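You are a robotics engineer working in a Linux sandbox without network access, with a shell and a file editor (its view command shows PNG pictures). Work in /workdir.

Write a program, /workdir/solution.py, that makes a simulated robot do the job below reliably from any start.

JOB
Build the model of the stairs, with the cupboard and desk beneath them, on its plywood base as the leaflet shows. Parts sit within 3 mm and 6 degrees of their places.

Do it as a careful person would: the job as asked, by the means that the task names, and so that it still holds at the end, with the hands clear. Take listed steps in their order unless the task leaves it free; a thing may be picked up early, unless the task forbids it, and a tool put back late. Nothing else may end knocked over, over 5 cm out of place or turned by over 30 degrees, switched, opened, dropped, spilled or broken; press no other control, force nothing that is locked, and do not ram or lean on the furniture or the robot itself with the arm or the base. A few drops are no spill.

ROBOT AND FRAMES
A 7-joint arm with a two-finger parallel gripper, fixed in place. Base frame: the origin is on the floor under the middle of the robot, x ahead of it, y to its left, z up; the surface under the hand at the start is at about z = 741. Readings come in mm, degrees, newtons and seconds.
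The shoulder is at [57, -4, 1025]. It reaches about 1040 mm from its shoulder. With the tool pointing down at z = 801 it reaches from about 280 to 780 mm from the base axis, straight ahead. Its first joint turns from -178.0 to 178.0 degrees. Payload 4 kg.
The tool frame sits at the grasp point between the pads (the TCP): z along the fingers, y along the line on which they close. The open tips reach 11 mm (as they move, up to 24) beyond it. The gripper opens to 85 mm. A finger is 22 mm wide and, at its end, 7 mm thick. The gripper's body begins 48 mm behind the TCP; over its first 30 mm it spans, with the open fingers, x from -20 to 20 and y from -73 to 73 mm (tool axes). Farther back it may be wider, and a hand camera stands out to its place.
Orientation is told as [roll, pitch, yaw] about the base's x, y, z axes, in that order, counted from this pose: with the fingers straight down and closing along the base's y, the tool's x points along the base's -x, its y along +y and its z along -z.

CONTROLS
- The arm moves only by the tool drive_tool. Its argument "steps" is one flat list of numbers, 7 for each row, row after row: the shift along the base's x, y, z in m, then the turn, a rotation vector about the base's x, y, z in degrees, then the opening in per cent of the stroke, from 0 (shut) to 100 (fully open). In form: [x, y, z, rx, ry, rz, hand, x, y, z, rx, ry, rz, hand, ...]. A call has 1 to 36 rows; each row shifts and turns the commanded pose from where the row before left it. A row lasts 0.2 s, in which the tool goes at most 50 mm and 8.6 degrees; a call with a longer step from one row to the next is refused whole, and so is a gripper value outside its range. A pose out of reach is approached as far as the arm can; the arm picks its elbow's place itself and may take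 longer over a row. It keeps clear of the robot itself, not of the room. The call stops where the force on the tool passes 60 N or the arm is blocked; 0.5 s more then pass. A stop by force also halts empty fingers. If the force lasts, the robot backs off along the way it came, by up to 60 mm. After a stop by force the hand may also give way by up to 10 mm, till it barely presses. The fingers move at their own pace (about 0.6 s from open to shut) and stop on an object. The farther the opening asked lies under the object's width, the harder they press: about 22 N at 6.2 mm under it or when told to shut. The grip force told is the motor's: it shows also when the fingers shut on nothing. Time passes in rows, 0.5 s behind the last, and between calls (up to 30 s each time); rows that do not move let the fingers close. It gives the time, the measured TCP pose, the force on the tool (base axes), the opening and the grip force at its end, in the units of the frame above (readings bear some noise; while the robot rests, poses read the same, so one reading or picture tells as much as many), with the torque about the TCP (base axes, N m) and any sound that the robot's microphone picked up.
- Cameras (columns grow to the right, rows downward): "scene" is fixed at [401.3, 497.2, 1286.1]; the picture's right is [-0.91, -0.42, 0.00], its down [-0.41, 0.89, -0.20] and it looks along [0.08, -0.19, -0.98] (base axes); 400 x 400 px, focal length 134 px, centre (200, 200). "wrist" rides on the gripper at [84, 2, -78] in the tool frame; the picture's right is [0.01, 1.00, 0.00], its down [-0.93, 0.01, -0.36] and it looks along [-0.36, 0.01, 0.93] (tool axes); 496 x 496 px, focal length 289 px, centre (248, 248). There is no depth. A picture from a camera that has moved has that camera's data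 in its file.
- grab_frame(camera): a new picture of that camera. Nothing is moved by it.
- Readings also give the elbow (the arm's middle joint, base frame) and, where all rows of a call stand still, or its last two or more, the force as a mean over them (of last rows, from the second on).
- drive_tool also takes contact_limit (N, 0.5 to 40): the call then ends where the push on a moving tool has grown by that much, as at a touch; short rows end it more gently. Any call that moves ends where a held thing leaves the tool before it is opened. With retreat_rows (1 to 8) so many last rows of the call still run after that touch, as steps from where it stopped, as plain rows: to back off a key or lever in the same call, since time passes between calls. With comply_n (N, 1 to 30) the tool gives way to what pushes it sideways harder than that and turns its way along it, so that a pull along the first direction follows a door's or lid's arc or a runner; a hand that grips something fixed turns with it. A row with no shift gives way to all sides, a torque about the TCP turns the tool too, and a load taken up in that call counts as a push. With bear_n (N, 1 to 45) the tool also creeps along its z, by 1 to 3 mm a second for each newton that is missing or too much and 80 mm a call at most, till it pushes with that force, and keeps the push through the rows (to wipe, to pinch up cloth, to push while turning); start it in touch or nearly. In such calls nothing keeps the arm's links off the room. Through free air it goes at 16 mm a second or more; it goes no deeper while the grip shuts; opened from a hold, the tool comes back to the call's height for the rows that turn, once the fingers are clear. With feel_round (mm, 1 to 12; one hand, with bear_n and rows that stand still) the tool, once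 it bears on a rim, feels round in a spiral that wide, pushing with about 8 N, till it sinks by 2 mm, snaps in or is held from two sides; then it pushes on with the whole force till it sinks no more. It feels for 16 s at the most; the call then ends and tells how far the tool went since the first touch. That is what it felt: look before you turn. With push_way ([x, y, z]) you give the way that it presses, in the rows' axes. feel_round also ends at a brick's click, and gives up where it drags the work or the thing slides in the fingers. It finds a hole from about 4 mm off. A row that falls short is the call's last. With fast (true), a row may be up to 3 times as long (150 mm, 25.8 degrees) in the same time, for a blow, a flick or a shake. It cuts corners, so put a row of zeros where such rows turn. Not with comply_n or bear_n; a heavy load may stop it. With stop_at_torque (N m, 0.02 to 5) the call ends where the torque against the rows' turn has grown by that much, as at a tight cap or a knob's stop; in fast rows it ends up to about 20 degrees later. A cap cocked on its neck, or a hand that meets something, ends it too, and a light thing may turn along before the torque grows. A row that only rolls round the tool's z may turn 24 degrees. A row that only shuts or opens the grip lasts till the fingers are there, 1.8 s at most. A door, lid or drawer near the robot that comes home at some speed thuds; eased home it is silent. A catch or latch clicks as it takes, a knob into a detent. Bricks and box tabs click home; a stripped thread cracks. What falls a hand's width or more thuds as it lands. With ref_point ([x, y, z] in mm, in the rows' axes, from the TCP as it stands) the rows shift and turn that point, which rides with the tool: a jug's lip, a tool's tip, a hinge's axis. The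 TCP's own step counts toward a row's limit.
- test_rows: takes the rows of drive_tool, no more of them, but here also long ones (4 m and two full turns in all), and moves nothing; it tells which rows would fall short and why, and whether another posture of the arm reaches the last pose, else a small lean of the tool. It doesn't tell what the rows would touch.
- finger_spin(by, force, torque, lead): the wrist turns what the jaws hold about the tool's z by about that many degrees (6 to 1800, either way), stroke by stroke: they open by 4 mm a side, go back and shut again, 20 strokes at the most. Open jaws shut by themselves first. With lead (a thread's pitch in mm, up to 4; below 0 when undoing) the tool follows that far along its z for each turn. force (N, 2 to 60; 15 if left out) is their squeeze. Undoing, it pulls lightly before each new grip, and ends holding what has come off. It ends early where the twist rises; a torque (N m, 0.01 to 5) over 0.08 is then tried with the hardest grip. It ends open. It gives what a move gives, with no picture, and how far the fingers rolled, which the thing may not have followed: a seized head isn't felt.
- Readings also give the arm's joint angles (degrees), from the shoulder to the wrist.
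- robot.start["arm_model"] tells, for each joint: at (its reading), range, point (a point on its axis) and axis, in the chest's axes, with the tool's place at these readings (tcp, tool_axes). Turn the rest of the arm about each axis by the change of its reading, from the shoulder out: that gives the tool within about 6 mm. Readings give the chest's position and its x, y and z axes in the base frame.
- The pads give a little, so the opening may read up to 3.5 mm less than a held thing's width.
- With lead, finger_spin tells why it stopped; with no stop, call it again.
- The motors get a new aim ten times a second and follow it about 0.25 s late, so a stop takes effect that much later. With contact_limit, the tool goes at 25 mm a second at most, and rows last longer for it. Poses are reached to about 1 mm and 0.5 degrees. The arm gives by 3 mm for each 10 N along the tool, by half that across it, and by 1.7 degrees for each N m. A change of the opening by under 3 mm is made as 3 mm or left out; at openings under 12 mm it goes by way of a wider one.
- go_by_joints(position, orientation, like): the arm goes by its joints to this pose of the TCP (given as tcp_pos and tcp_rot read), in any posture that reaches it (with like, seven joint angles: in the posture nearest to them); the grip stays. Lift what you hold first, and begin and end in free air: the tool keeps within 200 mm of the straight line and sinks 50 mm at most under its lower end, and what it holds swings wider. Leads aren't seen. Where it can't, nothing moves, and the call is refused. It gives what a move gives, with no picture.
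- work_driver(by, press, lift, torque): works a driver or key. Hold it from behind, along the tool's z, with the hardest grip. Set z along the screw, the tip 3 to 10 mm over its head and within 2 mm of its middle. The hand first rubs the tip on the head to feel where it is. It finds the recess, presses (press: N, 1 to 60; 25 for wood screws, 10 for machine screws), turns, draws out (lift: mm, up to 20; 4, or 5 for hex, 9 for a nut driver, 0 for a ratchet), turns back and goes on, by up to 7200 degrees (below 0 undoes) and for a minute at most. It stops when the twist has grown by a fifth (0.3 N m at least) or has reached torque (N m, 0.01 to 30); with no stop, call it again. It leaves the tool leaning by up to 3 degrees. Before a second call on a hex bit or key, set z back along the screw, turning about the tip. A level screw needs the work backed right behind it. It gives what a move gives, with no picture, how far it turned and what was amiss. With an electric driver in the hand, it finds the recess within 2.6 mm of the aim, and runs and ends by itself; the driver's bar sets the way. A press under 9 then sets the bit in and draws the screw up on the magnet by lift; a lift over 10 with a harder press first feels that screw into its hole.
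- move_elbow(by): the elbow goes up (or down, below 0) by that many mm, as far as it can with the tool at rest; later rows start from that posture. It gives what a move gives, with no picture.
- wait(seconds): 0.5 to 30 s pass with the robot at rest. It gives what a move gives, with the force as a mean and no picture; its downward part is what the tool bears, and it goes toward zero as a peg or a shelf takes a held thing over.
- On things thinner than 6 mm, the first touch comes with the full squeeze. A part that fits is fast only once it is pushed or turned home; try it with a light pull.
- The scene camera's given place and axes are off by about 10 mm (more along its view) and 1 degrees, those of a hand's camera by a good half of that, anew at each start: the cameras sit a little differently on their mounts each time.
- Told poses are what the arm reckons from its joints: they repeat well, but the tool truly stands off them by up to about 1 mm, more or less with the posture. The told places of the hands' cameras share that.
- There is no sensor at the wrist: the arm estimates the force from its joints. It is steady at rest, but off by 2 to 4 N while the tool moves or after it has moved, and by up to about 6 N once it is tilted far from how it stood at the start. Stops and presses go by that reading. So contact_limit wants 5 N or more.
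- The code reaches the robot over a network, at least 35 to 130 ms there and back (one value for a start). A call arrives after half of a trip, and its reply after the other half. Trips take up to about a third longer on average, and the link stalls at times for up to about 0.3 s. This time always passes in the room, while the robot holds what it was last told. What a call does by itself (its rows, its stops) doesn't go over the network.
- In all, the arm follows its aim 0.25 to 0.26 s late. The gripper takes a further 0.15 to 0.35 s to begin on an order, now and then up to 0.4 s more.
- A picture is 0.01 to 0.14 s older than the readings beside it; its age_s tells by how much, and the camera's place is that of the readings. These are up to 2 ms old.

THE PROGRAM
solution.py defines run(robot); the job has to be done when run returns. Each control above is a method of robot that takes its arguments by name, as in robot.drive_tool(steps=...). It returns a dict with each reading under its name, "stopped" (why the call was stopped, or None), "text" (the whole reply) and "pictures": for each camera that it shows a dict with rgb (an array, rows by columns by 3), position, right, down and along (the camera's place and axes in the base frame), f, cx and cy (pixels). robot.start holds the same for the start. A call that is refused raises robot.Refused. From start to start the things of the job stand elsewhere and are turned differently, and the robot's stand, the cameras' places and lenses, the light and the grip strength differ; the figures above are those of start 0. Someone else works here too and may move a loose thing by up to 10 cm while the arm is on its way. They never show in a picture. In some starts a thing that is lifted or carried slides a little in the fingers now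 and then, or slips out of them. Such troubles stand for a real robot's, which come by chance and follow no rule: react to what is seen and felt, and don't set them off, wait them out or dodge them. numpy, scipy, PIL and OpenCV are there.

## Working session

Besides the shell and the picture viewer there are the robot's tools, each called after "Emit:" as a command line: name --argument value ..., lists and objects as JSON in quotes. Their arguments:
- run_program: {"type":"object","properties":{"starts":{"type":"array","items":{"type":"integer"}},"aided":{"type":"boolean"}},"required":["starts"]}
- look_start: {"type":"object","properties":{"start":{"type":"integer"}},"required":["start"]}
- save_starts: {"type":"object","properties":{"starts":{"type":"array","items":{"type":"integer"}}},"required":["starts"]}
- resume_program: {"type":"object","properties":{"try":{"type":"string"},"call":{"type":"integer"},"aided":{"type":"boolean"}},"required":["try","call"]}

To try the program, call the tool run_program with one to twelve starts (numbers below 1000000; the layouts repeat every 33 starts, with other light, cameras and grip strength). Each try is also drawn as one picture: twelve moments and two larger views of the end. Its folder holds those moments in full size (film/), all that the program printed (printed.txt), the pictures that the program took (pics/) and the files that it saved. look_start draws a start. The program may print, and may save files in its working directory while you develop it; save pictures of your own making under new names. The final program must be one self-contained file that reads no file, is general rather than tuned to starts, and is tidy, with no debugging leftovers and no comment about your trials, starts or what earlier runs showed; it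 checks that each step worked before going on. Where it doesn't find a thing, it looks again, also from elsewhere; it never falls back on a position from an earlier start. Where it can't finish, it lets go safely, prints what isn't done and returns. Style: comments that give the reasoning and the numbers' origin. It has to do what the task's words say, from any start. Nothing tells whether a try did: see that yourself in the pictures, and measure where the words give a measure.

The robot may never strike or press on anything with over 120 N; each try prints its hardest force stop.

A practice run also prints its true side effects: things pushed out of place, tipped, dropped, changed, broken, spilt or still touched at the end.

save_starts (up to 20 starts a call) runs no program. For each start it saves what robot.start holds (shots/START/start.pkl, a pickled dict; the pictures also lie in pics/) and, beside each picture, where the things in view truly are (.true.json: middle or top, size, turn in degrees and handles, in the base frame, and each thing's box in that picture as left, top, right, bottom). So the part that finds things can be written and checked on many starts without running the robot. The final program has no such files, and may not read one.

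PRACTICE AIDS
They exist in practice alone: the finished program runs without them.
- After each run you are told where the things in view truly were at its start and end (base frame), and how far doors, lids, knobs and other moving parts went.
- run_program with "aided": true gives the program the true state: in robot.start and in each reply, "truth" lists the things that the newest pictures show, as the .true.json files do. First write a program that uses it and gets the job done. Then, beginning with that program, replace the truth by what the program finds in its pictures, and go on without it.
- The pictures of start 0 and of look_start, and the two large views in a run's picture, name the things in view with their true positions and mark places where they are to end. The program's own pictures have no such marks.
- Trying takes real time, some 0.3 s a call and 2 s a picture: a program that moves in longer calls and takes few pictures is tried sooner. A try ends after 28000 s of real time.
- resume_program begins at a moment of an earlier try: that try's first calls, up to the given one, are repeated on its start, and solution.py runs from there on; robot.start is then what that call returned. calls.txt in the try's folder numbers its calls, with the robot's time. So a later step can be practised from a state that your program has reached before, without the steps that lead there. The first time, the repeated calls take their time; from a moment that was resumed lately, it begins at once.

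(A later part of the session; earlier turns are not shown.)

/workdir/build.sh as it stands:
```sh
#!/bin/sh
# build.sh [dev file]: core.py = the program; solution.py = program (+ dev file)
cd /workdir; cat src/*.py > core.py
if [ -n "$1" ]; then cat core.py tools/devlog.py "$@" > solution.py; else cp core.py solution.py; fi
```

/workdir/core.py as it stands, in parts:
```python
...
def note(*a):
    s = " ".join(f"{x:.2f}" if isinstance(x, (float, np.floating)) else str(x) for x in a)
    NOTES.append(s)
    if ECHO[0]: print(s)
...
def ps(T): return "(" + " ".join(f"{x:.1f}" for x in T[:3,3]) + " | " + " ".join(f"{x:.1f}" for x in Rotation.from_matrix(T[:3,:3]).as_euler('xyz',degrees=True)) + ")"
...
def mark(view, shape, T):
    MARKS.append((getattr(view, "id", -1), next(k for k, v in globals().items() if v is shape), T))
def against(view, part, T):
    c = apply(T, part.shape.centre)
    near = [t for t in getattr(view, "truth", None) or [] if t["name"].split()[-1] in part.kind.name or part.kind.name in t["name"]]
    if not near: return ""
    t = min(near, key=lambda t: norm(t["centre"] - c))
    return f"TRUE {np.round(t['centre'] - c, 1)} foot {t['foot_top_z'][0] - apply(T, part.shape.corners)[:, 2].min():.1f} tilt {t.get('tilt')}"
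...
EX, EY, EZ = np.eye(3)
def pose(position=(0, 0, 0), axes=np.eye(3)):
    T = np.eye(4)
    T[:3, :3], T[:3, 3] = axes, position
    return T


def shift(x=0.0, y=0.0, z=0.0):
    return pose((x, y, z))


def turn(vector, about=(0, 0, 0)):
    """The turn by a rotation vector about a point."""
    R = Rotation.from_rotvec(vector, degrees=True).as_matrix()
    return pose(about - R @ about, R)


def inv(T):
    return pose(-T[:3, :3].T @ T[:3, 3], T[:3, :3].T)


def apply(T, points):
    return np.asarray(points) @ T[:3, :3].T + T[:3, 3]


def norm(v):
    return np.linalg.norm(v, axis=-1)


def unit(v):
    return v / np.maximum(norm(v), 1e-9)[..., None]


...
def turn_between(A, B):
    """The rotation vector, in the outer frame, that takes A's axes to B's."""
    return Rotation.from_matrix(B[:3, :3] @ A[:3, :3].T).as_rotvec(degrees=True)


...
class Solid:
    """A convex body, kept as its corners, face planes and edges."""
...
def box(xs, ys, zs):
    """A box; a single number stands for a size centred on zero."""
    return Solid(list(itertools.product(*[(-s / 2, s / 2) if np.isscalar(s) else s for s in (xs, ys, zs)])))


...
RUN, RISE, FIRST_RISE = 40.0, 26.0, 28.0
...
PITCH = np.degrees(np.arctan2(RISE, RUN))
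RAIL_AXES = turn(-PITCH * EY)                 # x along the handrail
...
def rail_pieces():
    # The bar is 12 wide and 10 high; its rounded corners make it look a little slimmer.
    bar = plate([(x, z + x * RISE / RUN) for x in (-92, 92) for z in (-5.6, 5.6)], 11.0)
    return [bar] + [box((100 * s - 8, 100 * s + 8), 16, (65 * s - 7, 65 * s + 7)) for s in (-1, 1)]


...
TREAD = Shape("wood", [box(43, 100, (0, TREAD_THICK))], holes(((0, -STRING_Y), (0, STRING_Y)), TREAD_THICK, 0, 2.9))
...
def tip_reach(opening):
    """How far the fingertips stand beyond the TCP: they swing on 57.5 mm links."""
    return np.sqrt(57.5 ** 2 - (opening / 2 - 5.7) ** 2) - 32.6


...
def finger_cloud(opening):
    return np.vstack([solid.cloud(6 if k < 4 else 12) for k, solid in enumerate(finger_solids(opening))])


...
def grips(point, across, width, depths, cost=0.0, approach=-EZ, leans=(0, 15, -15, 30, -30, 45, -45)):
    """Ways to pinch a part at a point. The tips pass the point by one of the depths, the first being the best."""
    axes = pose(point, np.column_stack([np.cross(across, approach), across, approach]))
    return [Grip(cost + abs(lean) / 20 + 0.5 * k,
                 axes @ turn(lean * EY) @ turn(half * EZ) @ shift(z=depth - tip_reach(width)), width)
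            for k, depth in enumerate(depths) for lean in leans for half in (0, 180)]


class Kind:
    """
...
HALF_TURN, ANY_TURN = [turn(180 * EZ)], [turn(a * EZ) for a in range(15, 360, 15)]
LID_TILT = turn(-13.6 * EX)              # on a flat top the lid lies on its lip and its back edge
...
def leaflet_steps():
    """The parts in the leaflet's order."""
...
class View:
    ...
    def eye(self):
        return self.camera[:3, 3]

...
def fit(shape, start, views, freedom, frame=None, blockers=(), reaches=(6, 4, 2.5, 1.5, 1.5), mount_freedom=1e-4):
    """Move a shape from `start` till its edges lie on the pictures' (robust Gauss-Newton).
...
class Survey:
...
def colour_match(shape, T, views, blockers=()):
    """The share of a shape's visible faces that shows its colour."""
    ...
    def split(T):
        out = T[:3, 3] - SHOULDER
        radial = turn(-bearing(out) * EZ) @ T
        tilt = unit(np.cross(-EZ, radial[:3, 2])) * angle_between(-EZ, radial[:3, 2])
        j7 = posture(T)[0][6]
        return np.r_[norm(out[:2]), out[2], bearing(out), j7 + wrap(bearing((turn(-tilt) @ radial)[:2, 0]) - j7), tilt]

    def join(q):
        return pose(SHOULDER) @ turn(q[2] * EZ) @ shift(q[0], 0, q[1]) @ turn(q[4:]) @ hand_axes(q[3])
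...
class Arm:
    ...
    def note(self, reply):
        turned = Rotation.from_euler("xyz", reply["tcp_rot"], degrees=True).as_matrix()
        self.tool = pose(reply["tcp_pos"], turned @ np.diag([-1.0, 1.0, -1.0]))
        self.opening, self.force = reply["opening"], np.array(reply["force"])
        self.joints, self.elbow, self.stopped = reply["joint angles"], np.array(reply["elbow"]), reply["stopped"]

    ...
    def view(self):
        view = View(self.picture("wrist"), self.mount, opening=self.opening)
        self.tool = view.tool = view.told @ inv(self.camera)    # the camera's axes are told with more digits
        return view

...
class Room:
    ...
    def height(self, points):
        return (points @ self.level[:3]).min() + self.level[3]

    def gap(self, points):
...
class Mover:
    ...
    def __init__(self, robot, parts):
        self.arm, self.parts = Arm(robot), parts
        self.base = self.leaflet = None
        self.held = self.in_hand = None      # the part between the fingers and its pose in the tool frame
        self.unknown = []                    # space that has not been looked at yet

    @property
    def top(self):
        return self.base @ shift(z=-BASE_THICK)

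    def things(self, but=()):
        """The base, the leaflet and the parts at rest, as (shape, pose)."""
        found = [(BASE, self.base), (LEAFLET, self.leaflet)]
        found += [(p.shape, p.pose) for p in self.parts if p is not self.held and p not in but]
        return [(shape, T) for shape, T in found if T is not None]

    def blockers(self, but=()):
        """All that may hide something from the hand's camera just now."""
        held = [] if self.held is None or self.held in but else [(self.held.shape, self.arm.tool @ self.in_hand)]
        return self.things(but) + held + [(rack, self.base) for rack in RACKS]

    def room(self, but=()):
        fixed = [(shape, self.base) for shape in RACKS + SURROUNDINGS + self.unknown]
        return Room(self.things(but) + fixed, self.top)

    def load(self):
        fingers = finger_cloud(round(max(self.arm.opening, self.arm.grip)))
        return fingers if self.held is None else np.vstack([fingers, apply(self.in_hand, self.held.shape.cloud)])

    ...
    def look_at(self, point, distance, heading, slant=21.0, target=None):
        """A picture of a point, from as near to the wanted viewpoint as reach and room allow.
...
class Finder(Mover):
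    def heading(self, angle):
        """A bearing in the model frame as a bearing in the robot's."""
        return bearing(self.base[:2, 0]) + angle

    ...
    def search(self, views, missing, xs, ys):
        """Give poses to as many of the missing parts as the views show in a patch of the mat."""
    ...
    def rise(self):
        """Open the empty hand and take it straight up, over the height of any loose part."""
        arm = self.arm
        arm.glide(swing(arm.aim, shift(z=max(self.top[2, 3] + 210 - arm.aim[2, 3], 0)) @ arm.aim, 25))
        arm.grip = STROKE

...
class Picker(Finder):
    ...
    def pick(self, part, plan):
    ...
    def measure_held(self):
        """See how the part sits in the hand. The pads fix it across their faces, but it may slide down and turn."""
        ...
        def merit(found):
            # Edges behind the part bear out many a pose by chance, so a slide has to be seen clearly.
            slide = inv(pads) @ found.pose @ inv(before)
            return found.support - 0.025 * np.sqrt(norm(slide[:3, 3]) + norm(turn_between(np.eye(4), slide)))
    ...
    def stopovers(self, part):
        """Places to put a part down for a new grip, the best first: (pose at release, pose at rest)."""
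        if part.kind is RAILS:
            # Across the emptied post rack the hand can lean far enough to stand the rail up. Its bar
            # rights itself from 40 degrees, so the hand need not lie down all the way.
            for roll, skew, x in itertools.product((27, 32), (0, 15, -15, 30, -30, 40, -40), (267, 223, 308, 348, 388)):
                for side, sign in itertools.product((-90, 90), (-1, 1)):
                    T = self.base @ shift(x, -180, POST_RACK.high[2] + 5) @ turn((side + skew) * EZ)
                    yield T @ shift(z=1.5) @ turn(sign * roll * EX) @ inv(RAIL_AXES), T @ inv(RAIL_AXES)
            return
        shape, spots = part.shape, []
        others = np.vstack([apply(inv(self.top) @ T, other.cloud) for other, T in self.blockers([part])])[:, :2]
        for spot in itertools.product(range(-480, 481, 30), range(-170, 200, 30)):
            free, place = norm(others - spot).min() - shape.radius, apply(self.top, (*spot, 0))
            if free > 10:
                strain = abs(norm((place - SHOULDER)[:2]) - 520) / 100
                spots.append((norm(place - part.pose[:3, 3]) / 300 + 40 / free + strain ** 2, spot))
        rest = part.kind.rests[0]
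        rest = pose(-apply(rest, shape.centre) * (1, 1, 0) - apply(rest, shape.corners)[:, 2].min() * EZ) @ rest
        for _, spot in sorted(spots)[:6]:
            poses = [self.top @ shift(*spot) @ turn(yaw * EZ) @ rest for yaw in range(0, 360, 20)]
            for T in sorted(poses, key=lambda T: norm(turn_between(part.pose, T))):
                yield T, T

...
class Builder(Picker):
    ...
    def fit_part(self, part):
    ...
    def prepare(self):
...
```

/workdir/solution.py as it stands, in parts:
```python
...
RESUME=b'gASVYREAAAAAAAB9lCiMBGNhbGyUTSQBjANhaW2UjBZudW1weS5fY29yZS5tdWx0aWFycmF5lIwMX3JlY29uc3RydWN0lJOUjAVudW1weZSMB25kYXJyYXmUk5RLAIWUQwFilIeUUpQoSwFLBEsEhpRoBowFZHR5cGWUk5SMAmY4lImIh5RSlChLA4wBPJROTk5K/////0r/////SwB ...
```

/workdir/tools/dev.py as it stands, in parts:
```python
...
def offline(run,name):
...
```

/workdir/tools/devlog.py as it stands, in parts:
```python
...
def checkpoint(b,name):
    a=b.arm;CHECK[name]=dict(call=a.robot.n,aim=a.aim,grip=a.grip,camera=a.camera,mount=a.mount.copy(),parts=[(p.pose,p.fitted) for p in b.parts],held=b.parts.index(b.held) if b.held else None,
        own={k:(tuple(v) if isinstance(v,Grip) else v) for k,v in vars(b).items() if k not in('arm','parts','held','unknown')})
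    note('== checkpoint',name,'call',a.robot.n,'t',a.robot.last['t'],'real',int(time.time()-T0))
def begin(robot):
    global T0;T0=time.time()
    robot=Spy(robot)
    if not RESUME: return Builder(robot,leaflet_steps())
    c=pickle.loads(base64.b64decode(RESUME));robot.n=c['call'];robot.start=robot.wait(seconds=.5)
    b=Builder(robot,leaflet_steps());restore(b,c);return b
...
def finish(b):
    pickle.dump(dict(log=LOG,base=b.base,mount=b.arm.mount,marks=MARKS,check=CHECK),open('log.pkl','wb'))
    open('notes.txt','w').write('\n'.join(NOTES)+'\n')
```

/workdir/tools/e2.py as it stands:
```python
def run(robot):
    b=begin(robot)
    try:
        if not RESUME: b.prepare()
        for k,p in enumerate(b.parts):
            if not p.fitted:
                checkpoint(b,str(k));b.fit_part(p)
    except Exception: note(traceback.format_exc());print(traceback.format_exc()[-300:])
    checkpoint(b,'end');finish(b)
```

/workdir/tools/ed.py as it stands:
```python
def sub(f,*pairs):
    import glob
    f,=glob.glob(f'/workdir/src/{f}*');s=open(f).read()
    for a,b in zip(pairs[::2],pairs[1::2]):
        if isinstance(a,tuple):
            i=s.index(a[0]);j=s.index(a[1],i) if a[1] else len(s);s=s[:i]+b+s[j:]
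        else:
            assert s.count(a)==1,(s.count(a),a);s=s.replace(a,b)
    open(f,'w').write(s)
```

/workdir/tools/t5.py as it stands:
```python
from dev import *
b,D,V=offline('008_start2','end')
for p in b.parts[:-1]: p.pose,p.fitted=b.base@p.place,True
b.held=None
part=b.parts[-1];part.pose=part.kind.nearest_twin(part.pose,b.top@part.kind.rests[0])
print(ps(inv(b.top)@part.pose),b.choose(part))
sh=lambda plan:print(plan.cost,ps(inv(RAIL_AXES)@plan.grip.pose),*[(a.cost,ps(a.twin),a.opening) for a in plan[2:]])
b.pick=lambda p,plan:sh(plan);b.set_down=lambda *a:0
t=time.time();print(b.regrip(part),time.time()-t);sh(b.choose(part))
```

View /workdir/v/a.png

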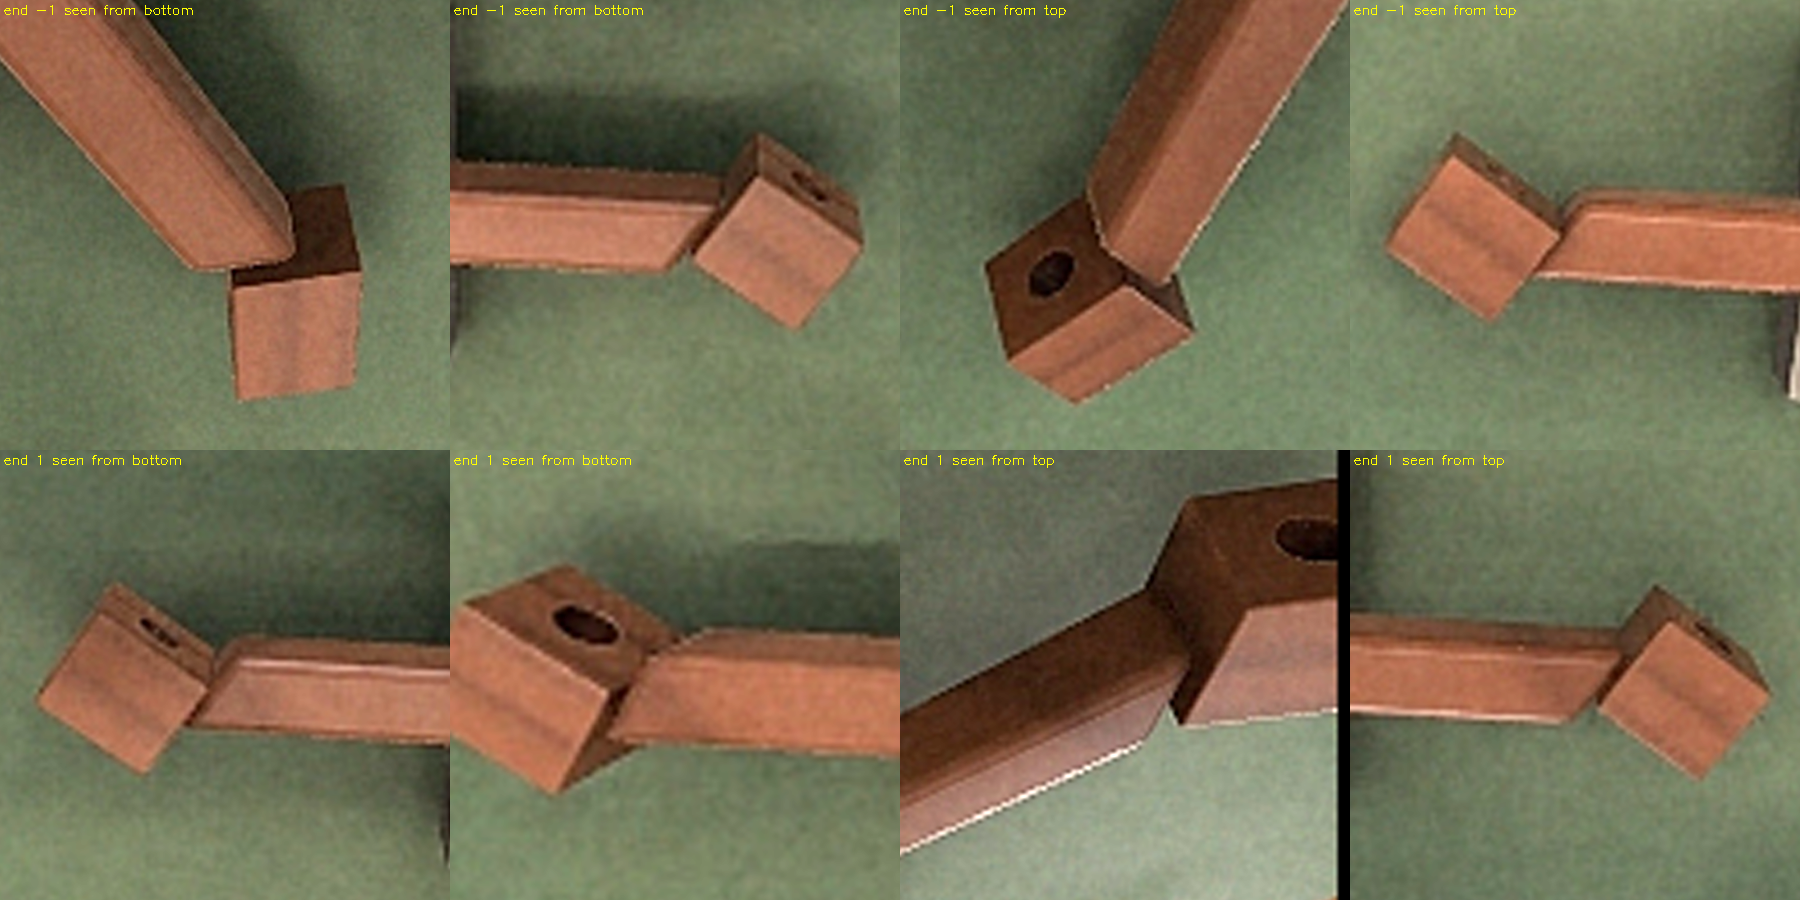

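```bash
cd /workdir && python3 - <<'E'
import json,glob
for s in range(20):
    T={}
    for c in ('scene','wrist'):
        for t in json.load(open(f'shots/{s}/pics/000_{c}.true.json'))['things']: T[(t['name'],tuple(t['centre']))]=t
    top=[t['foot_top_z'][0] for t in T.values() if 'cupboard' in t['name']][0]
    print(s,[(t['name'].split()[-1],t['tilt'],int(t['centre'][2]-top)) for t in T.values() if t['tilt']>0 or ('tread' in t['name'] and abs(t['centre'][2]-top-13)>1) or 'lid' in t['name'] or ('string' in t['name'] and abs(t['foot_top_z'][0]-top-3)>1)])
E
```

```text
0 [('lid', 6, 10), ('string', 1, 83), ('string', 0, 79)]
1 [('lid', 12, 3)]
2 [('lid', 0, 13), ('string', 0, 79)]
3 [('lid', 12, 3), ('string', 1, 81)]
4 [('lid', 0, 13), ('tread', 7, 9)]
5 [('lid', 4, 12), ('string', 0, 79)]
6 [('lid', 0, 13), ('tread', 23, 11), ('tread', 0, 3)]
7 [('lid', 2, 9), ('string', 0, 79), ('tread', 14, 10)]
8 [('lid', 12, 3)]
9 [('lid', 12, 3), ('tread', 7, 10)]
10 [('lid', 6, 12), ('tread', 0, 3)]
11 [('lid', 0, 13), ('tread', 21, 13)]
12 [('lid', 12, 3), ('tread', 25, 11), ('tread', 25, 11), ('tread', 0, 3), ('handrail', 90, 18)]
13 [('lid', 12, 3), ('tread', 11, 13), ('tread', 0, 3)]
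14 [('lid', 5, 12), ('string', 0, 79)]
15 [('lid', 12, 3), ('tread', 0, 3)]
16 [('lid', 12, 3)]
17 [('lid', 12, 2), ('string', 0, 79), ('tread', 20, 11)]
18 [('lid', 12, 3)]
19 [('lid', 12, 3), ('string', 0, 82), ('string', 0, 79), ('tread', 9, 10)]
```

```bash
cd /workdir/tools && python3 - <<'E'
from ed import sub
sub('20',('def rail_pieces','BASE = Shape'),'''def rail_pieces():
    """A 12 x 10 bar with rounded corners, and a block at each end."""
    section = [(i * y, j * z / np.cos(np.radians(PITCH))) for y, z in ((5.95, 3.7), (4.65, 5))
               for i in (-1, 1) for j in (-1, 1)]
    bar = Solid([(x, y, z + x * RISE / RUN) for x in (-92.15, 92.15) for y, z in section])
    return [bar] + [box((92.15 * s, 107.85 * s), 15.7, (58.15 * s, 71.85 * s)) for s in (-1, 1)]


''')
sub('25','''def grips(point, across, width, depths, cost=0.0, approach=-EZ, leans=(0, 15, -15, 30, -30, 45, -45)):
    """Ways to pinch a part at a point. The tips pass the point by one of the depths, the first being the best."""
''','''def grips(point, across, width, depths, cost=0.0, approach=-EZ, leans=(0, 15, -15, 30, -30, 45, -45), cants=(0,)):
    """Ways to pinch a part at a point. The tips pass the point by one of the depths, the first being the best.

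    The hand may lean along the pads, or be canted across them so little that the part squares itself up.
    """
''',
('    return [Grip(cost','class Kind'),'''    return [Grip(cost + abs(lean) / 20 + abs(cant) / 10 + 0.5 * k, axes @ turn(cant * EX) @ square, axes @ square, width)
            for (k, depth), lean, cant, half in itertools.product(enumerate(depths), leans, cants, (0, 180))
            for square in [turn(lean * EY) @ turn(half * EZ) @ shift(z=depth - tip_reach(width))]]


''',
'''Grip = collections.namedtuple("Grip", "cost pose width")    # pose: the tool's, in the part's frame''',
'''# The tool's pose in the part's frame as the fingers come to it (pose) and once they hold it (held).
Grip = collections.namedtuple("Grip", "cost pose held width")''',
'[shift(z=6) @ LID_TILT, shift(z=15)]','[shift(z=6) @ LID_TILT, shift(z=15), shift(z=12) @ turn(-5 * EX)]',
('TREADS = Kind','BALUSTERS = '),'''TREADS = Kind("tread", TREAD,       # on the ladder, on the mat, or with one edge fallen between the ladder's bars
              [shift(z=10) @ turn(90 * EZ), shift(), shift(z=7) @ turn(11 * EY), shift(z=8.5) @ turn(23 * EY)],
              grips((0, 0, 0), EX, 43, [2.5, -1, -2.5, -4], leans=[0], cants=(0, 6, -6)), 6, (90,), HALF_TURN)
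''')
sub('80','''                gap = min(play, *(room.gap(apply(U, finger_cloud(opening))) for U in way))
                if gap > 0.5 and''','''                gap = min(play, *(room.gap(apply(U, finger_cloud(opening))) for U in way))
                if room.height(apply(tool, finger_cloud(opening))) > -1.5 and gap > 0.5 and''',
'''        self.held, self.in_hand, self.taken = part, inv(grip.pose), (part.pose, plan.pick.opening)
''','''        self.held, self.taken = part, (part.pose, plan.pick.opening)
        self.in_hand = self.gripped = inv(grip.held)
''',
'''view.tool @ self.in_hand, unit(''','''view.tool @ self.gripped, unit(''',
('        def merit(found)','        slides = '),'''        def slid(found):
            slide = inv(pads) @ found.pose @ inv(before)
            return norm(slide[:3, 3]) + norm(turn_between(np.eye(4), slide))
''',
'''        found = max((fit(shape, pads @ slide @ before, [view], [0.5, 0.4, 1, 0.4, 1, 0.4], pads, blockers,
                         (4, 2.5, 1.5, 1.5)) for slide in slides), key=merit)
''','''        fits = [fit(shape, pads @ slide @ before, [view], [0.5, 0.4, 0.7, 0.4, 0.6, 0.4], pads, blockers,
                    (4, 2.5, 1.5, 1.5)) for slide in slides]
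        # Edges behind the part bear out many a pose by chance, so a slide has to be seen clearly.
        found = max(fits, key=lambda f: f.support - 0.025 * np.sqrt(slid(f)))
''',
'''        self.in_hand = inv(view.tool) @ found.pose
''','''        self.in_hand = inv(view.tool) @ found.pose
        if slid(found) > 2:
            self.gripped = self.in_hand
''')
sub('90','if height < 1.8:','if height < min(entry / 3, 3):')
E
cat > t10.py <<'E'
from dev import *
import core
b,D,V=offline('009_start2','18');p=b.held=b.parts[-1]
b.in_hand=b.gripped=inv(pose((-38,0,-5.7),Rotation.from_euler('xyz',(180,33,180),degrees=True).as_matrix()));b.arm.stopped=None
for i in range(42,52):
    b.arm.tool=V[i].tool;b.arm.opening=12;b.arm.view=lambda:V[i];t=time.time();b.measure_held()
print(time.time()-t)
E
cd .. && ./build.sh tools/e2.py && python3 tools/t10.py
```

```text
Traceback (most recent call last):
  File "/workdir/tools/t10.py", line 3, in <module>
    b,D,V=offline('009_start2','18');p=b.held=b.parts[-1]
          ~~~~~~~^^^^^^^^^^^^^^^^^^^
  File "/workdir/tools/dev.py", line 38, in offline
    if c['own'].get('grip'): b.grip=Grip(*b.grip)
                                    ~~~~^^^^^^^^^
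TypeError: Grip.__new__() missing 1 required positional argument: 'width'
```

```bash
cd /workdir && sed -i "/b.grip=Grip/d" tools/dev.py tools/devlog.py && ./build.sh tools/e2.py && python3 tools/t10.py
```

```text
 held 42 0.58 78 (-0.5 0.3 0.0 | -0.0 -0.1 0.1) 12.60 TRUE [-0.5 -0.4  2.4] foot -105.2 tilt 147
 held 43 0.66 77 (-0.7 0.7 -2.5 | 0.0 0.4 -0.2) 11.80 TRUE [ 0.7 -1.8 -2.2] foot -10.1 tilt 177
 held 44 0.68 77 (0.0 0.0 -0.1 | -0.0 0.3 -0.0) 11.80 TRUE [ 0.8 -1.8 -2.6] foot -4.5 tilt 179
 held 45 0.66 77 (0.1 0.0 -0.1 | 0.0 0.3 -0.0) 11.80 TRUE [ 0.1 -1.3 -2.9] foot -4.5 tilt 179
 held 46 0.67 77 (0.1 0.0 -0.0 | -0.0 0.1 0.0) 11.80 TRUE [ 0.4 -1.5 -2.6] foot -4.8 tilt 179
 held 47 0.69 77 (0.1 0.0 -0.1 | 0.0 0.2 0.0) 11.80 TRUE [ 0.5 -1.7 -2.3] foot -6.3 tilt 178
 held 48 0.68 77 (0.1 0.0 -0.1 | 0.0 0.2 0.0) 11.80 TRUE [-0.2 -1.9 -1.8] foot -7.7 tilt 178
 held 49 0.69 78 (0.1 -0.0 0.1 | 0.0 -0.1 0.1) 11.80 TRUE [-0.2 -1.3 -1.7] foot -5.8 tilt 179
 held 50 0.69 78 (0.1 -0.0 0.3 | -0.0 -0.4 0.1) 11.80 TRUE [-0.1 -0.7 -1.5] foot -6.5 tilt 178
 held 51 0.66 78 (0.2 -0.1 0.4 | -0.0 -0.7 0.1) 11.80 TRUE [-0.7 -0.5 -0.9] foot -4.6 tilt 179
1.0771582126617432
```

```bash
cd /workdir/tools && python3 - <<'E'
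from ed import sub
sub('25',
('    return [Grip(cost','class Kind'),'''    return [Grip(cost + abs(lean) / 20 + abs(cant) / 10 + 0.5 * k,
                 axes @ turn(cant * EX) @ turn(lean * EY) @ turn(half * EZ) @ shift(z=depth - tip_reach(width)), width)
            for (k, depth), lean, cant, half in itertools.product(enumerate(depths), leans, cants, (0, 180))]


''',
('# The tool\'s pose in the part','\n\n\ndef grips'),'''Grip = collections.namedtuple("Grip", "cost pose width")    # pose: the tool's, in the part's frame''',
'or be canted across them so little that the part squares itself up.','or be canted a little across them.',
('             [grip for s in (0, -35, 35)','             + [grip for s in (-45'),'''             [grip for s in (0, 26, 36) for grip in grips(s * RAIL_AXES[:3, 0], EY, 12, [10, 7], s / 40, leans=(0, 15, -15))]
''','10, (0, 180), [turn(180 * EY)]','10, (180,), [turn(180 * EY)]')
sub('80','inv(grip.held)','inv(grip.pose)',
('        slides = [pose(drop','        note(" held"'),'''
        def tried(slide, start):
            return fit(shape, pads @ slide @ inv(pads) @ start, [view], [0.5, 0.4, 0.6, 0.5, 0.8, 0.4], pads, blockers,
                       (4, 2.5, 1.5, 1.5))
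        drops, asides = [pose(d * down) for d in range(0, 16, 3)], [pose(d * np.cross(EY, down)) for d in range(-6, 7, 3)]
        turns, cants = [turn(a * EY) for a in range(-12, 13, 3)], [turn(a * EX) for a in range(-6, 7, 3)]
        found = tried(np.eye(4), pads @ before)
        for shifts, twists in ((drops, turns), (asides, turns[2:-2]), ([inv(drops[1])] + drops[:2], cants)):
            # Edges behind the part bear out many a pose by chance, so a slide has to be seen clearly.
            found = max([found] + [tried(A @ B, found.pose) for A in shifts for B in twists if not np.allclose(A, B)],
                        key=lambda f: f.support - 0.03 * np.sqrt(slid(f)))
''',
'else [3, 3, 2, 3, 3, 3]','else [3, 3, 2, 1, 1, 3]')
sub('70',('                        found = fit(shape, T, near','            for score, T in sorted'),'''                        for tilt, doubt in ((0.2, 0), (5, 0.03)):       # it lies as in `rest` unless clearly not
                            found = fit(shape, T, near, [3, 3, 3, tilt, tilt, 4], None, blockers, (4, 3, 2, 1.5, 1.5))
                            colour = min(1.0, colour_match(shape, found.pose, near, blockers) / 0.6)
                            scored.append((found.support * colour - doubt, found.pose))
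''')
E
cat t4.py; cd .. && ./build.sh tools/e2.py && python3 tools/t5.py;  python3 tools/t10.py | head -4
```

```text
from dev import *
for run in sys.argv[1:]:
    D,V=load(run);m=Finder.__new__(Finder);m.base=D['base'];m.parts=leaflet_steps();m.held=m.leaflet=None;SV=V[8:18];t0=time.time()
    m.find_leaflet(SV);print(time.time()-t0)
    m.search(SV,m.parts,MAT_X,(-250,330));print(time.time()-t0)
    print([t for v in V for t in v.truth or [] if t['name']=='handrail'][:1])
(0.1 -167.6 16.2 | -92.7 -1.7 -32.9) None
stopover 8.27 (388.0 -180.0 10.5 | -31.3 29.1 -106.4)
4.057901321351072 (45.0 -18.9 -0.0 | 90.0 0.0 180.0) (np.float64(1.2054634287333852), '(0.0 0.0 0.0 | 0.0 0.0 0.0)', 26) (np.float64(1.8524378926176872), '(0.0 0.0 0.0 | 0.0 0.0 0.0)', 26)
True 1.6474857330322266
3.8881046257252905 (44.1 0.0 12.5 | 180.0 -33.0 180.0) (np.float64(2.2214247848143276), '(0.0 0.0 0.0 | 0.0 0.0 0.0)', 28) (np.float64(0.7666798409109632), '(0.0 0.0 0.0 | 0.0 0.0 0.0)', 28)
 held 42 0.62 94 (-0.6 0.4 0.1 | 3.0 -0.0 -0.1) 12.60 TRUE [-0.6 -0.3  2.4] foot -104.6 tilt 147
 held 43 0.64 94 (-0.0 -0.1 -0.3 | -0.0 0.8 -0.1) 11.80 TRUE [-0.  -0.7  0.2] foot -8.2 tilt 177
 held 44 0.66 94 (-0.0 -0.2 -0.3 | -0.0 1.1 -0.0) 11.80 TRUE [-0.  -0.6 -0.3] foot -2.6 tilt 179
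 held 45 0.64 94 (0.0 -0.1 -0.3 | -0.0 1.0 -0.1) 11.80 TRUE [-0.7 -0.1 -0.5] foot -2.5 tilt 179
```

```bash
cd /workdir/tools && python3 - <<'E'
from ed import sub
sub('80','@ turn((side + skew) * EZ)','@ turn((side + skew) * EZ) @ shift(x=6)')
sub('90','''        self.unknown = []

''','''        self.unknown = []

    def review(self):
        """Look the model over from its open sides, for a later step may have upset an earlier part."""
        self.rise()
        views = [self.look_at(apply(self.base, (x, -20, z)), 270, self.heading(angle), slant) for x, z, angle, slant in
                 ((-50, 70, -140, 50), (40, 50, -100, 65), (60, 50, -30, 65), (50, 170, -60, 45))]
        for part in self.parts:
            goal = self.base @ part.place
            found = fit(part.shape, goal, views, [1, 1, 1, 1, 1, 2], blockers=self.blockers([part]))
            note("REVIEW", part.kind.name, found.support, int(found.count), ps(inv(goal) @ found.pose), min((against(v, part, goal) for v in views), key=lambda s: len(s) or 999))
            for view in views: mark(view, part.shape, found.pose)


def run(robot):
    builder = Builder(robot, leaflet_steps())
    try:
        builder.prepare()
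        for part in builder.parts:
            builder.fit_part(part)
        builder.review()
    except Trouble as trouble:
        print(f"Stopped: {trouble}.")
''')
E
cat > e2.py <<'E'
def run(robot):
    b=begin(robot)
    try:
        if not RESUME: b.prepare()
        for k,p in enumerate(b.parts):
            if not p.fitted:
                checkpoint(b,str(k));b.fit_part(p)
        checkpoint(b,'19');b.review()
    except Exception: note(traceback.format_exc());print(traceback.format_exc()[-100:])
    checkpoint(b,'end');finish(b)
E
cat > sm.py <<'E'
# sm.py RUN... : one line a part: tries, troubles
import sys,glob,re
for a in sys.argv[1:]:
  for d in sorted(glob.glob(f'/workdir/runs/{a}*')):
    try: L=open(d+'/notes.txt').read().split('\n')
    except OSError: continue
    f=[float(re.search(r' (-?\d\.\d\d) ',l)[1]) for l in L if l.startswith('found')][:19];nx=[float(re.search(r' (-?\d\.\d\d) ',l)[1]) for l in L if l.startswith('   next')]
    out=f"{d.split('/')[-1]} found {len(f)} min {min(f,default=0)} false {max(nx,default=0)} |";rv=[]
    for l in L:
        if l.startswith('== check'): out+=f" {l.split()[2]}:"+(l.split()[-1] if 'end' in l else '')
        elif l.startswith(' down'): out+='.'
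        elif l.startswith('stopover'): out+='R'
        elif l.startswith('slide'): out+='S'
        elif l.startswith(' held'):
            v=[float(x) for x in re.search(r'\((.*?)\)',l)[1].replace('|','').split()]
            if sum(x*x for x in v)>6: out+=f"~{l.split()[1]}"
        elif l.startswith('TROUBLE'): out+='['+' '.join(l.split()[-4:])+']'
        elif l.startswith('REVIEW'):
            v=[float(x) for x in re.search(r'\((.*?)\)',l)[1].replace('|','').split()];rv.append((float(re.search(r' (\d\.\d\d) ',l)[1]),sum(x*x for x in v[:3])**.5,sum(x*x for x in v[3:])**.5))
        elif 'Error' in l or 'Trouble:' in l or 'REFUSED' in l: out+=' !!'+l[-70:]
    if rv: out+=' review sup %.2f off %.1f rot %.1f'%(min(r[0] for r in rv),max(r[1] for r in rv),max(r[2] for r in rv))
    print(re.sub(r' \d+:\.(?= )','',out))
E
cd .. && ./build.sh tools/e2.py
```

```text
(no output)
```

Emit:
run_program --starts '[12,0,1,6]' --aided true

```text
start 12: the program ran to its end; ended at 626 s after 330 calls; force stops 0; side effects: none; picture: runs/010_start12/film.png
truly, at the start (base frame, mm): model cupboard middle [650.0, 432.0, 761.0], turned 62.0 degrees; model desk leg middle [338.0, 264.0, 760.0], turned -80.0 degrees; model desk well middle [423.0, 444.0, 740.0], turned 121.0 degrees; model desk lid middle [520.0, 569.0, 736.0], turned -176.0 degrees; wall string middle [509.0, 368.0, 818.0], turned -2.0 degrees; open string middle [508.0, 313.0, 815.0], turned -2.0 degrees; stair tread middle [401.0, -104.0, 744.0], turned -4.0 degrees; newel post middle [332.0, -185.0, 791.0], turned -92.0 degrees; stair tread middle [395.0, -297.0, 744.0], turned -3.0 degrees; baluster middle [335.0, -97.0, 785.0], turned -92.0 degrees; stair tread middle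 [495.0, -132.0, 746.0], turned -7.0 degrees; stair tread middle [493.0, -256.0, 746.0], turned -9.0 degrees; stair tread middle [585.0, -146.0, 746.0], turned -6.0 degrees; stair tread middle [659.0, -224.0, 736.0], turned 7.0 degrees; newel post middle [334.0, -143.0, 791.0], turned -92.0 degrees; handrail middle [358.0, 97.0, 751.0], turned -122.0 degrees
truly, at the end (base frame, mm): model desk lid middle [516.0, 44.0, 800.0], turned -92.0 degrees; wall string middle [561.0, 96.0, 825.0], turned -92.0 degrees; open string middle [481.0, 99.0, 822.0], turned -92.0 degrees; stair tread middle [401.0, -104.0, 744.0], turned -4.0 degrees; newel post middle [332.0, -185.0, 791.0], turned -92.0 degrees; stair tread middle [385.0, -294.0, 742.0], turned -11.0 degrees; baluster middle [335.0, -97.0, 785.0], turned -92.0 degrees; stair tread middle [521.0, 80.0, 852.0], turned -92.0 degrees; baluster middle [331.0, -225.0, 785.0], turned -92.0 degrees; stair tread middle [522.0, 120.0, 826.0], turned -92.0 degrees; baluster middle [330.0, -265.0, 785.0], turned -92.0 degrees; stair tread middle [525.0, 200.0, 774.0], turned -92.0 degrees; baluster middle [329.0, -305.0, 785.0], turned -92.0 degrees; stair tread middle [523.0, 160.0, 800.0], turned -92.0 degrees; newel post middle [334.0, -143.0, 791.0], turned -92.0 degrees; handrail middle [358.0, 97.0, 751.0], turned -122.0 degrees
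Trying again: the tread lies where the hand cannot take it.
Trying again: the tread lies where the hand cannot take it.
Trying again: the tread lies where the hand cannot take it.
Trying again: the tread lies where the hand cannot take it.
Trying again: the tread lies where the hand cannot take it.
Trying again: the tread lies where the hand cannot take it.
Trying again: the tread lies where the hand cannot take it.
Trying again: the tread lies where the hand cannot take it.
uble(f"the {part.kind.name} could not be fitted")
<run_path>.Trouble: the tread could not be fitted

start 0: the program ran to its end; ended at 775 s after 451 calls; force stops 0; side effects: none; picture: runs/010_start0/film.png
truly, at the start (base frame, mm): model cupboard middle [616.0, 556.0, 769.0], turned -145.0 degrees; model desk leg middle [241.0, 399.0, 768.0], turned -101.0 degrees; model desk well middle [337.0, 642.0, 748.0], turned 43.0 degrees; model desk lid middle [200.0, 604.0, 751.0], turned -174.0 degrees; wall string middle [417.0, 438.0, 824.0], turned -159.0 degrees; open string middle [391.0, 521.0, 820.0], turned -161.0 degrees; stair tread middle [441.0, 13.0, 754.0], turned 1.0 degrees; newel post middle [356.0, 18.0, 799.0], turned -77.0 degrees; stair tread middle [468.0, -158.0, 754.0], turned 13.0 degrees; baluster middle [366.0, -27.0, 793.0], turned -77.0 degrees; stair tread middle [517.0, 19.0, 754.0], turned -5.0 degrees; baluster middle [384.0, -107.0, 793.0], turned -77.0 degrees; stair tread middle [542.0, -120.0, 754.0], turned 20.0 degrees; baluster middle [393.0, -146.0, 793.0], turned -77.0 degrees; stair tread middle [603.0, 46.0, 754.0], turned 9.0 degrees; baluster middle [375.0, -68.0, 793.0], turned -77.0 degrees
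truly, at the end (base frame, mm): model desk lid middle [497.0, 200.0, 808.0], turned -77.0 degrees; wall string middle [528.0, 261.0, 832.0], turned -78.0 degrees; open string middle [449.0, 243.0, 830.0], turned -77.0 degrees; stair tread middle [475.0, 313.0, 808.0], turned -78.0 degrees; newel post middle [356.0, 18.0, 799.0], turned -77.0 degrees; stair tread middle [439.0, -145.0, 744.0], turned 14.0 degrees; baluster middle [366.0, -27.0, 793.0], turned -77.0 degrees; stair tread middle [492.0, 235.0, 860.0], turned 102.0 degrees; baluster middle [384.0, -107.0, 793.0], turned -77.0 degrees; stair tread middle [467.0, 352.0, 782.0], turned -77.0 degrees; baluster middle [393.0, -146.0, 793.0], turned -77.0 degrees; stair tread middle [484.0, 274.0, 834.0], turned 103.0 degrees; baluster middle [375.0, -68.0, 793.0], turned -77.0 degrees; stair tread middle [613.0, 159.0, 744.0], turned 32.0 degrees; newel post middle [401.0, -186.0, 799.0], turned -77.0 degrees; handrail middle [314.0, 244.0, 756.0], turned -127.0 degrees
Trying again: the fingers did not close on the desk lid.
Trying again: the fingers did not close on the desk lid.
Trying again: the fingers did not close on the desk lid.
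Trying again: the desk lid is not where it was.
Trying again: the tread slipped out of the fingers.
Trying again: the tread is not where it was.
Trying again: the fingers did not close on the tread.
Trying again: the tread lies where the hand cannot take it.
Trying again: the tread lies where the hand cannot take it.
Trying again: the tread lies where the hand cannot take it.
Trying again: the tread lies where the hand cannot take it.
Trying again: the tread lies where the hand cannot take it.
Trying again: the tread lies where the hand cannot take it.
Trying again: the tread lies where the hand cannot take it.
uble(f"the {part.kind.name} could not be fitted")
<run_path>.Trouble: the tread could not be fitted

start 1: the program ran to its end; ended at 325 s after 163 calls; force stops 0; side effects: none; picture: runs/010_start1/film.png
truly, at the start (base frame, mm): model cupboard middle [798.0, 181.0, 760.0], turned -21.0 degrees; model desk leg middle [441.0, 30.0, 759.0], turned -127.0 degrees; model desk well middle [459.0, 264.0, 739.0], turned -28.0 degrees; model desk lid middle [658.0, 191.0, 735.0], turned -4.0 degrees; wall string middle [533.0, 141.0, 817.0], turned -4.0 degrees; open string middle [529.0, 86.0, 814.0], turned -4.0 degrees; stair tread middle [409.0, -347.0, 745.0], turned -21.0 degrees; newel post middle [339.0, -316.0, 790.0], turned -94.0 degrees; stair tread middle [405.0, -484.0, 745.0], turned -12.0 degrees; baluster middle [333.0, -403.0, 784.0], turned -94.0 degrees; stair tread middle [493.0, -351.0, 745.0], turned 0.0 degrees; baluster middle [330.0, -443.0, 784.0], turned -94.0 degrees; stair tread middle [492.0, -474.0, 745.0], turned 14.0 degrees; baluster middle [327.0, -483.0, 784.0], turned -94.0 degrees; stair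 tread middle [563.0, -372.0, 745.0], turned 0.0 degrees; baluster middle [324.0, -523.0, 784.0], turned -94.0 degrees
truly, at the end (base frame, mm): model cupboard middle [534.0, -123.0, 778.0], turned -94.0 degrees; model desk well middle [530.0, -183.0, 797.0], turned -94.0 degrees; model desk lid middle [635.0, 191.0, 735.0], turned -2.0 degrees; wall string middle [533.0, 141.0, 817.0], turned -4.0 degrees; open string middle [529.0, 86.0, 814.0], turned -4.0 degrees; stair tread middle [409.0, -347.0, 745.0], turned -21.0 degrees; stair tread middle [405.0, -484.0, 745.0], turned -12.0 degrees; stair tread middle [493.0, -351.0, 745.0], turned 0.0 degrees; stair tread middle [492.0, -474.0, 745.0], turned 14.0 degrees; stair tread middle [563.0, -372.0, 745.0], turned 0.0 degrees; stair tread middle [574.0, -489.0, 745.0], turned 6.0 degrees; handrail middle [367.0, -117.0, 750.0], turned -127.0 degrees; oak offcut middle [907.0, 520.0, 745.0], turned -103.0 degrees
Trying again: the desk lid lies where the hand cannot take it.
Trying again: the desk lid lies where the hand cannot take it.
Trying again: the desk lid lies where the hand cannot take it.
Trying again: the desk lid lies where the hand cannot take it.
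Trying again: the desk lid lies where the hand cannot take it.
Trying again: the desk lid lies where the hand cannot take it.
Trying again: the desk lid lies where the hand cannot take it.
Trying again: the desk lid lies where the hand cannot take it.
e(f"the {part.kind.name} could not be fitted")
<run_path>.Trouble: the desk lid could not be fitted

start 6: the program ran to its end; ended at 574 s after 272 calls; force stops 0; side effects: none; picture: runs/010_start6/film.png
truly, at the start (base frame, mm): model cupboard middle [146.0, 490.0, 759.0], turned -92.0 degrees; model desk leg middle [204.0, 435.0, 758.0], turned -37.0 degrees; model desk well middle [143.0, 689.0, 738.0], turned 127.0 degrees; model desk lid middle [83.0, 584.0, 744.0], turned 118.0 degrees; wall string middle [259.0, 622.0, 815.0], turned 48.0 degrees; open string middle [300.0, 586.0, 813.0], turned 48.0 degrees; stair tread middle [582.0, 223.0, 744.0], turned 53.0 degrees; newel post middle [628.0, 78.0, 789.0], turned -42.0 degrees; stair tread middle [692.0, 108.0, 742.0], turned 47.0 degrees; baluster middle [537.0, 159.0, 783.0], turned -42.0 degrees; stair tread middle [659.0, 295.0, 744.0], turned 45.0 degrees; baluster middle [598.0, 104.0, 783.0], turned -42.0 degrees; stair tread middle [724.0, 168.0, 744.0], turned 42.0 degrees; baluster middle [503.0, 190.0, 783.0], turned -42.0 degrees; stair tread middle [708.0, 422.0, 734.0], turned 62.0 degrees; baluster middle [658.0, 51.0, 783.0], turned -42.0 degrees
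truly, at the end (base frame, mm): model desk leg middle [540.0, 398.0, 768.0], turned -42.0 degrees; model desk well middle [514.0, 422.0, 796.0], turned 138.0 degrees; model desk lid middle [512.0, 420.0, 798.0], turned -42.0 degrees; wall string middle [500.0, 487.0, 822.0], turned -42.0 degrees; open string middle [447.0, 427.0, 820.0], turned -42.0 degrees; stair tread middle [398.0, 526.0, 772.0], turned -42.0 degrees; stair tread middle [692.0, 108.0, 742.0], turned 47.0 degrees; stair tread middle [428.0, 499.0, 798.0], turned -42.0 degrees; stair tread middle [457.0, 472.0, 824.0], turned -42.0 degrees; stair tread middle [708.0, 422.0, 734.0], turned 62.0 degrees; stair tread middle [771.0, 229.0, 744.0], turned 47.0 degrees; handrail middle [356.0, 349.0, 749.0], turned -74.0 degrees; stair model leaflet middle [573.0, 707.0, 863.0], turned -43.0 degrees
Trying again: the tread lies where the hand cannot take it.
Trying again: the tread lies where the hand cannot take it.
Trying again: the tread lies where the hand cannot take it.
Trying again: the tread lies where the hand cannot take it.
Trying again: the tread lies where the hand cannot take it.
Trying again: the tread lies where the hand cannot take it.
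Trying again: the tread lies where the hand cannot take it.
Trying again: the tread lies where the hand cannot take it.
Trying again: the tread lies where the hand cannot take it.
uble(f"the {part.kind.name} could not be fitted")
<run_path>.Trouble: the tread could not be fitted
```

```bash
cd /workdir && ls && ls runs 2>/dev/null; wc -l src/*.py && cat build.sh && cat tools/sm.py
```

```text
build.sh
core.py
data
pics
runs
shots
solution.py
src
start0
tools
v
003_start0
004_start1
005_start1
006_start0
006_start15
007_start2
008_start2
009_start2
010_start0
010_start1
010_start12
010_start6
   16 src/05_dev.py
  218 src/10_geometry.py
  122 src/20_models.py
   89 src/25_plan.py
  198 src/30_vision.py
   84 src/40_search.py
  127 src/50_arm.py
  150 src/60_bench.py
  158 src/70_finder.py
  226 src/80_hands.py
  136 src/90_builder.py
 1524 total
#!/bin/sh
# build.sh [dev file]: core.py = the program; solution.py = program (+ dev file)
cd /workdir; cat src/*.py > core.py
if [ -n "$1" ]; then cat core.py tools/devlog.py "$@" > solution.py; else cp core.py solution.py; fi
# sm.py RUN... : one line a part: tries, troubles
import sys,glob,re
for a in sys.argv[1:]:
  for d in sorted(glob.glob(f'/workdir/runs/{a}*')):
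    try: L=open(d+'/notes.txt').read().split('\n')
    except OSError: continue
    f=[float(re.search(r' (-?\d\.\d\d) ',l)[1]) for l in L if l.startswith('found')][:19];nx=[float(re.search(r' (-?\d\.\d\d) ',l)[1]) for l in L if l.startswith('   next')]
    out=f"{d.split('/')[-1]} found {len(f)} min {min(f,default=0)} false {max(nx,default=0)} |";rv=[]
    for l in L:
        if l.startswith('== check'): out+=f" {l.split()[2]}:"+(l.split()[-1] if 'end' in l else '')
        elif l.startswith(' down'): out+='.'
        elif l.startswith('stopover'): out+='R'
        elif l.startswith('slide'): out+='S'
        elif l.startswith(' held'):
            v=[float(x) for x in re.search(r'\((.*?)\)',l)[1].replace('|','').split()]
            if sum(x*x for x in v)>6: out+=f"~{l.split()[1]}"
        elif l.startswith('TROUBLE'): out+='['+' '.join(l.split()[-4:])+']'
        elif l.startswith('REVIEW'):
            v=[float(x) for x in re.search(r'\((.*?)\)',l)[1].replace('|','').split()];rv.append((float(re.search(r' (\d\.\d\d) ',l)[1]),sum(x*x for x in v[:3])**.5,sum(x*x for x in v[3:])**.5))
        elif 'Error' in l or 'Trouble:' in l or 'REFUSED' in l: out+=' !!'+l[-70:]
    if rv: out+=' review sup %.2f off %.1f rot %.1f'%(min(r[0] for r in rv),max(r[1] for r in rv),max(r[2] for r in rv))
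    print(re.sub(r' \d+:\.(?= )','',out))
```

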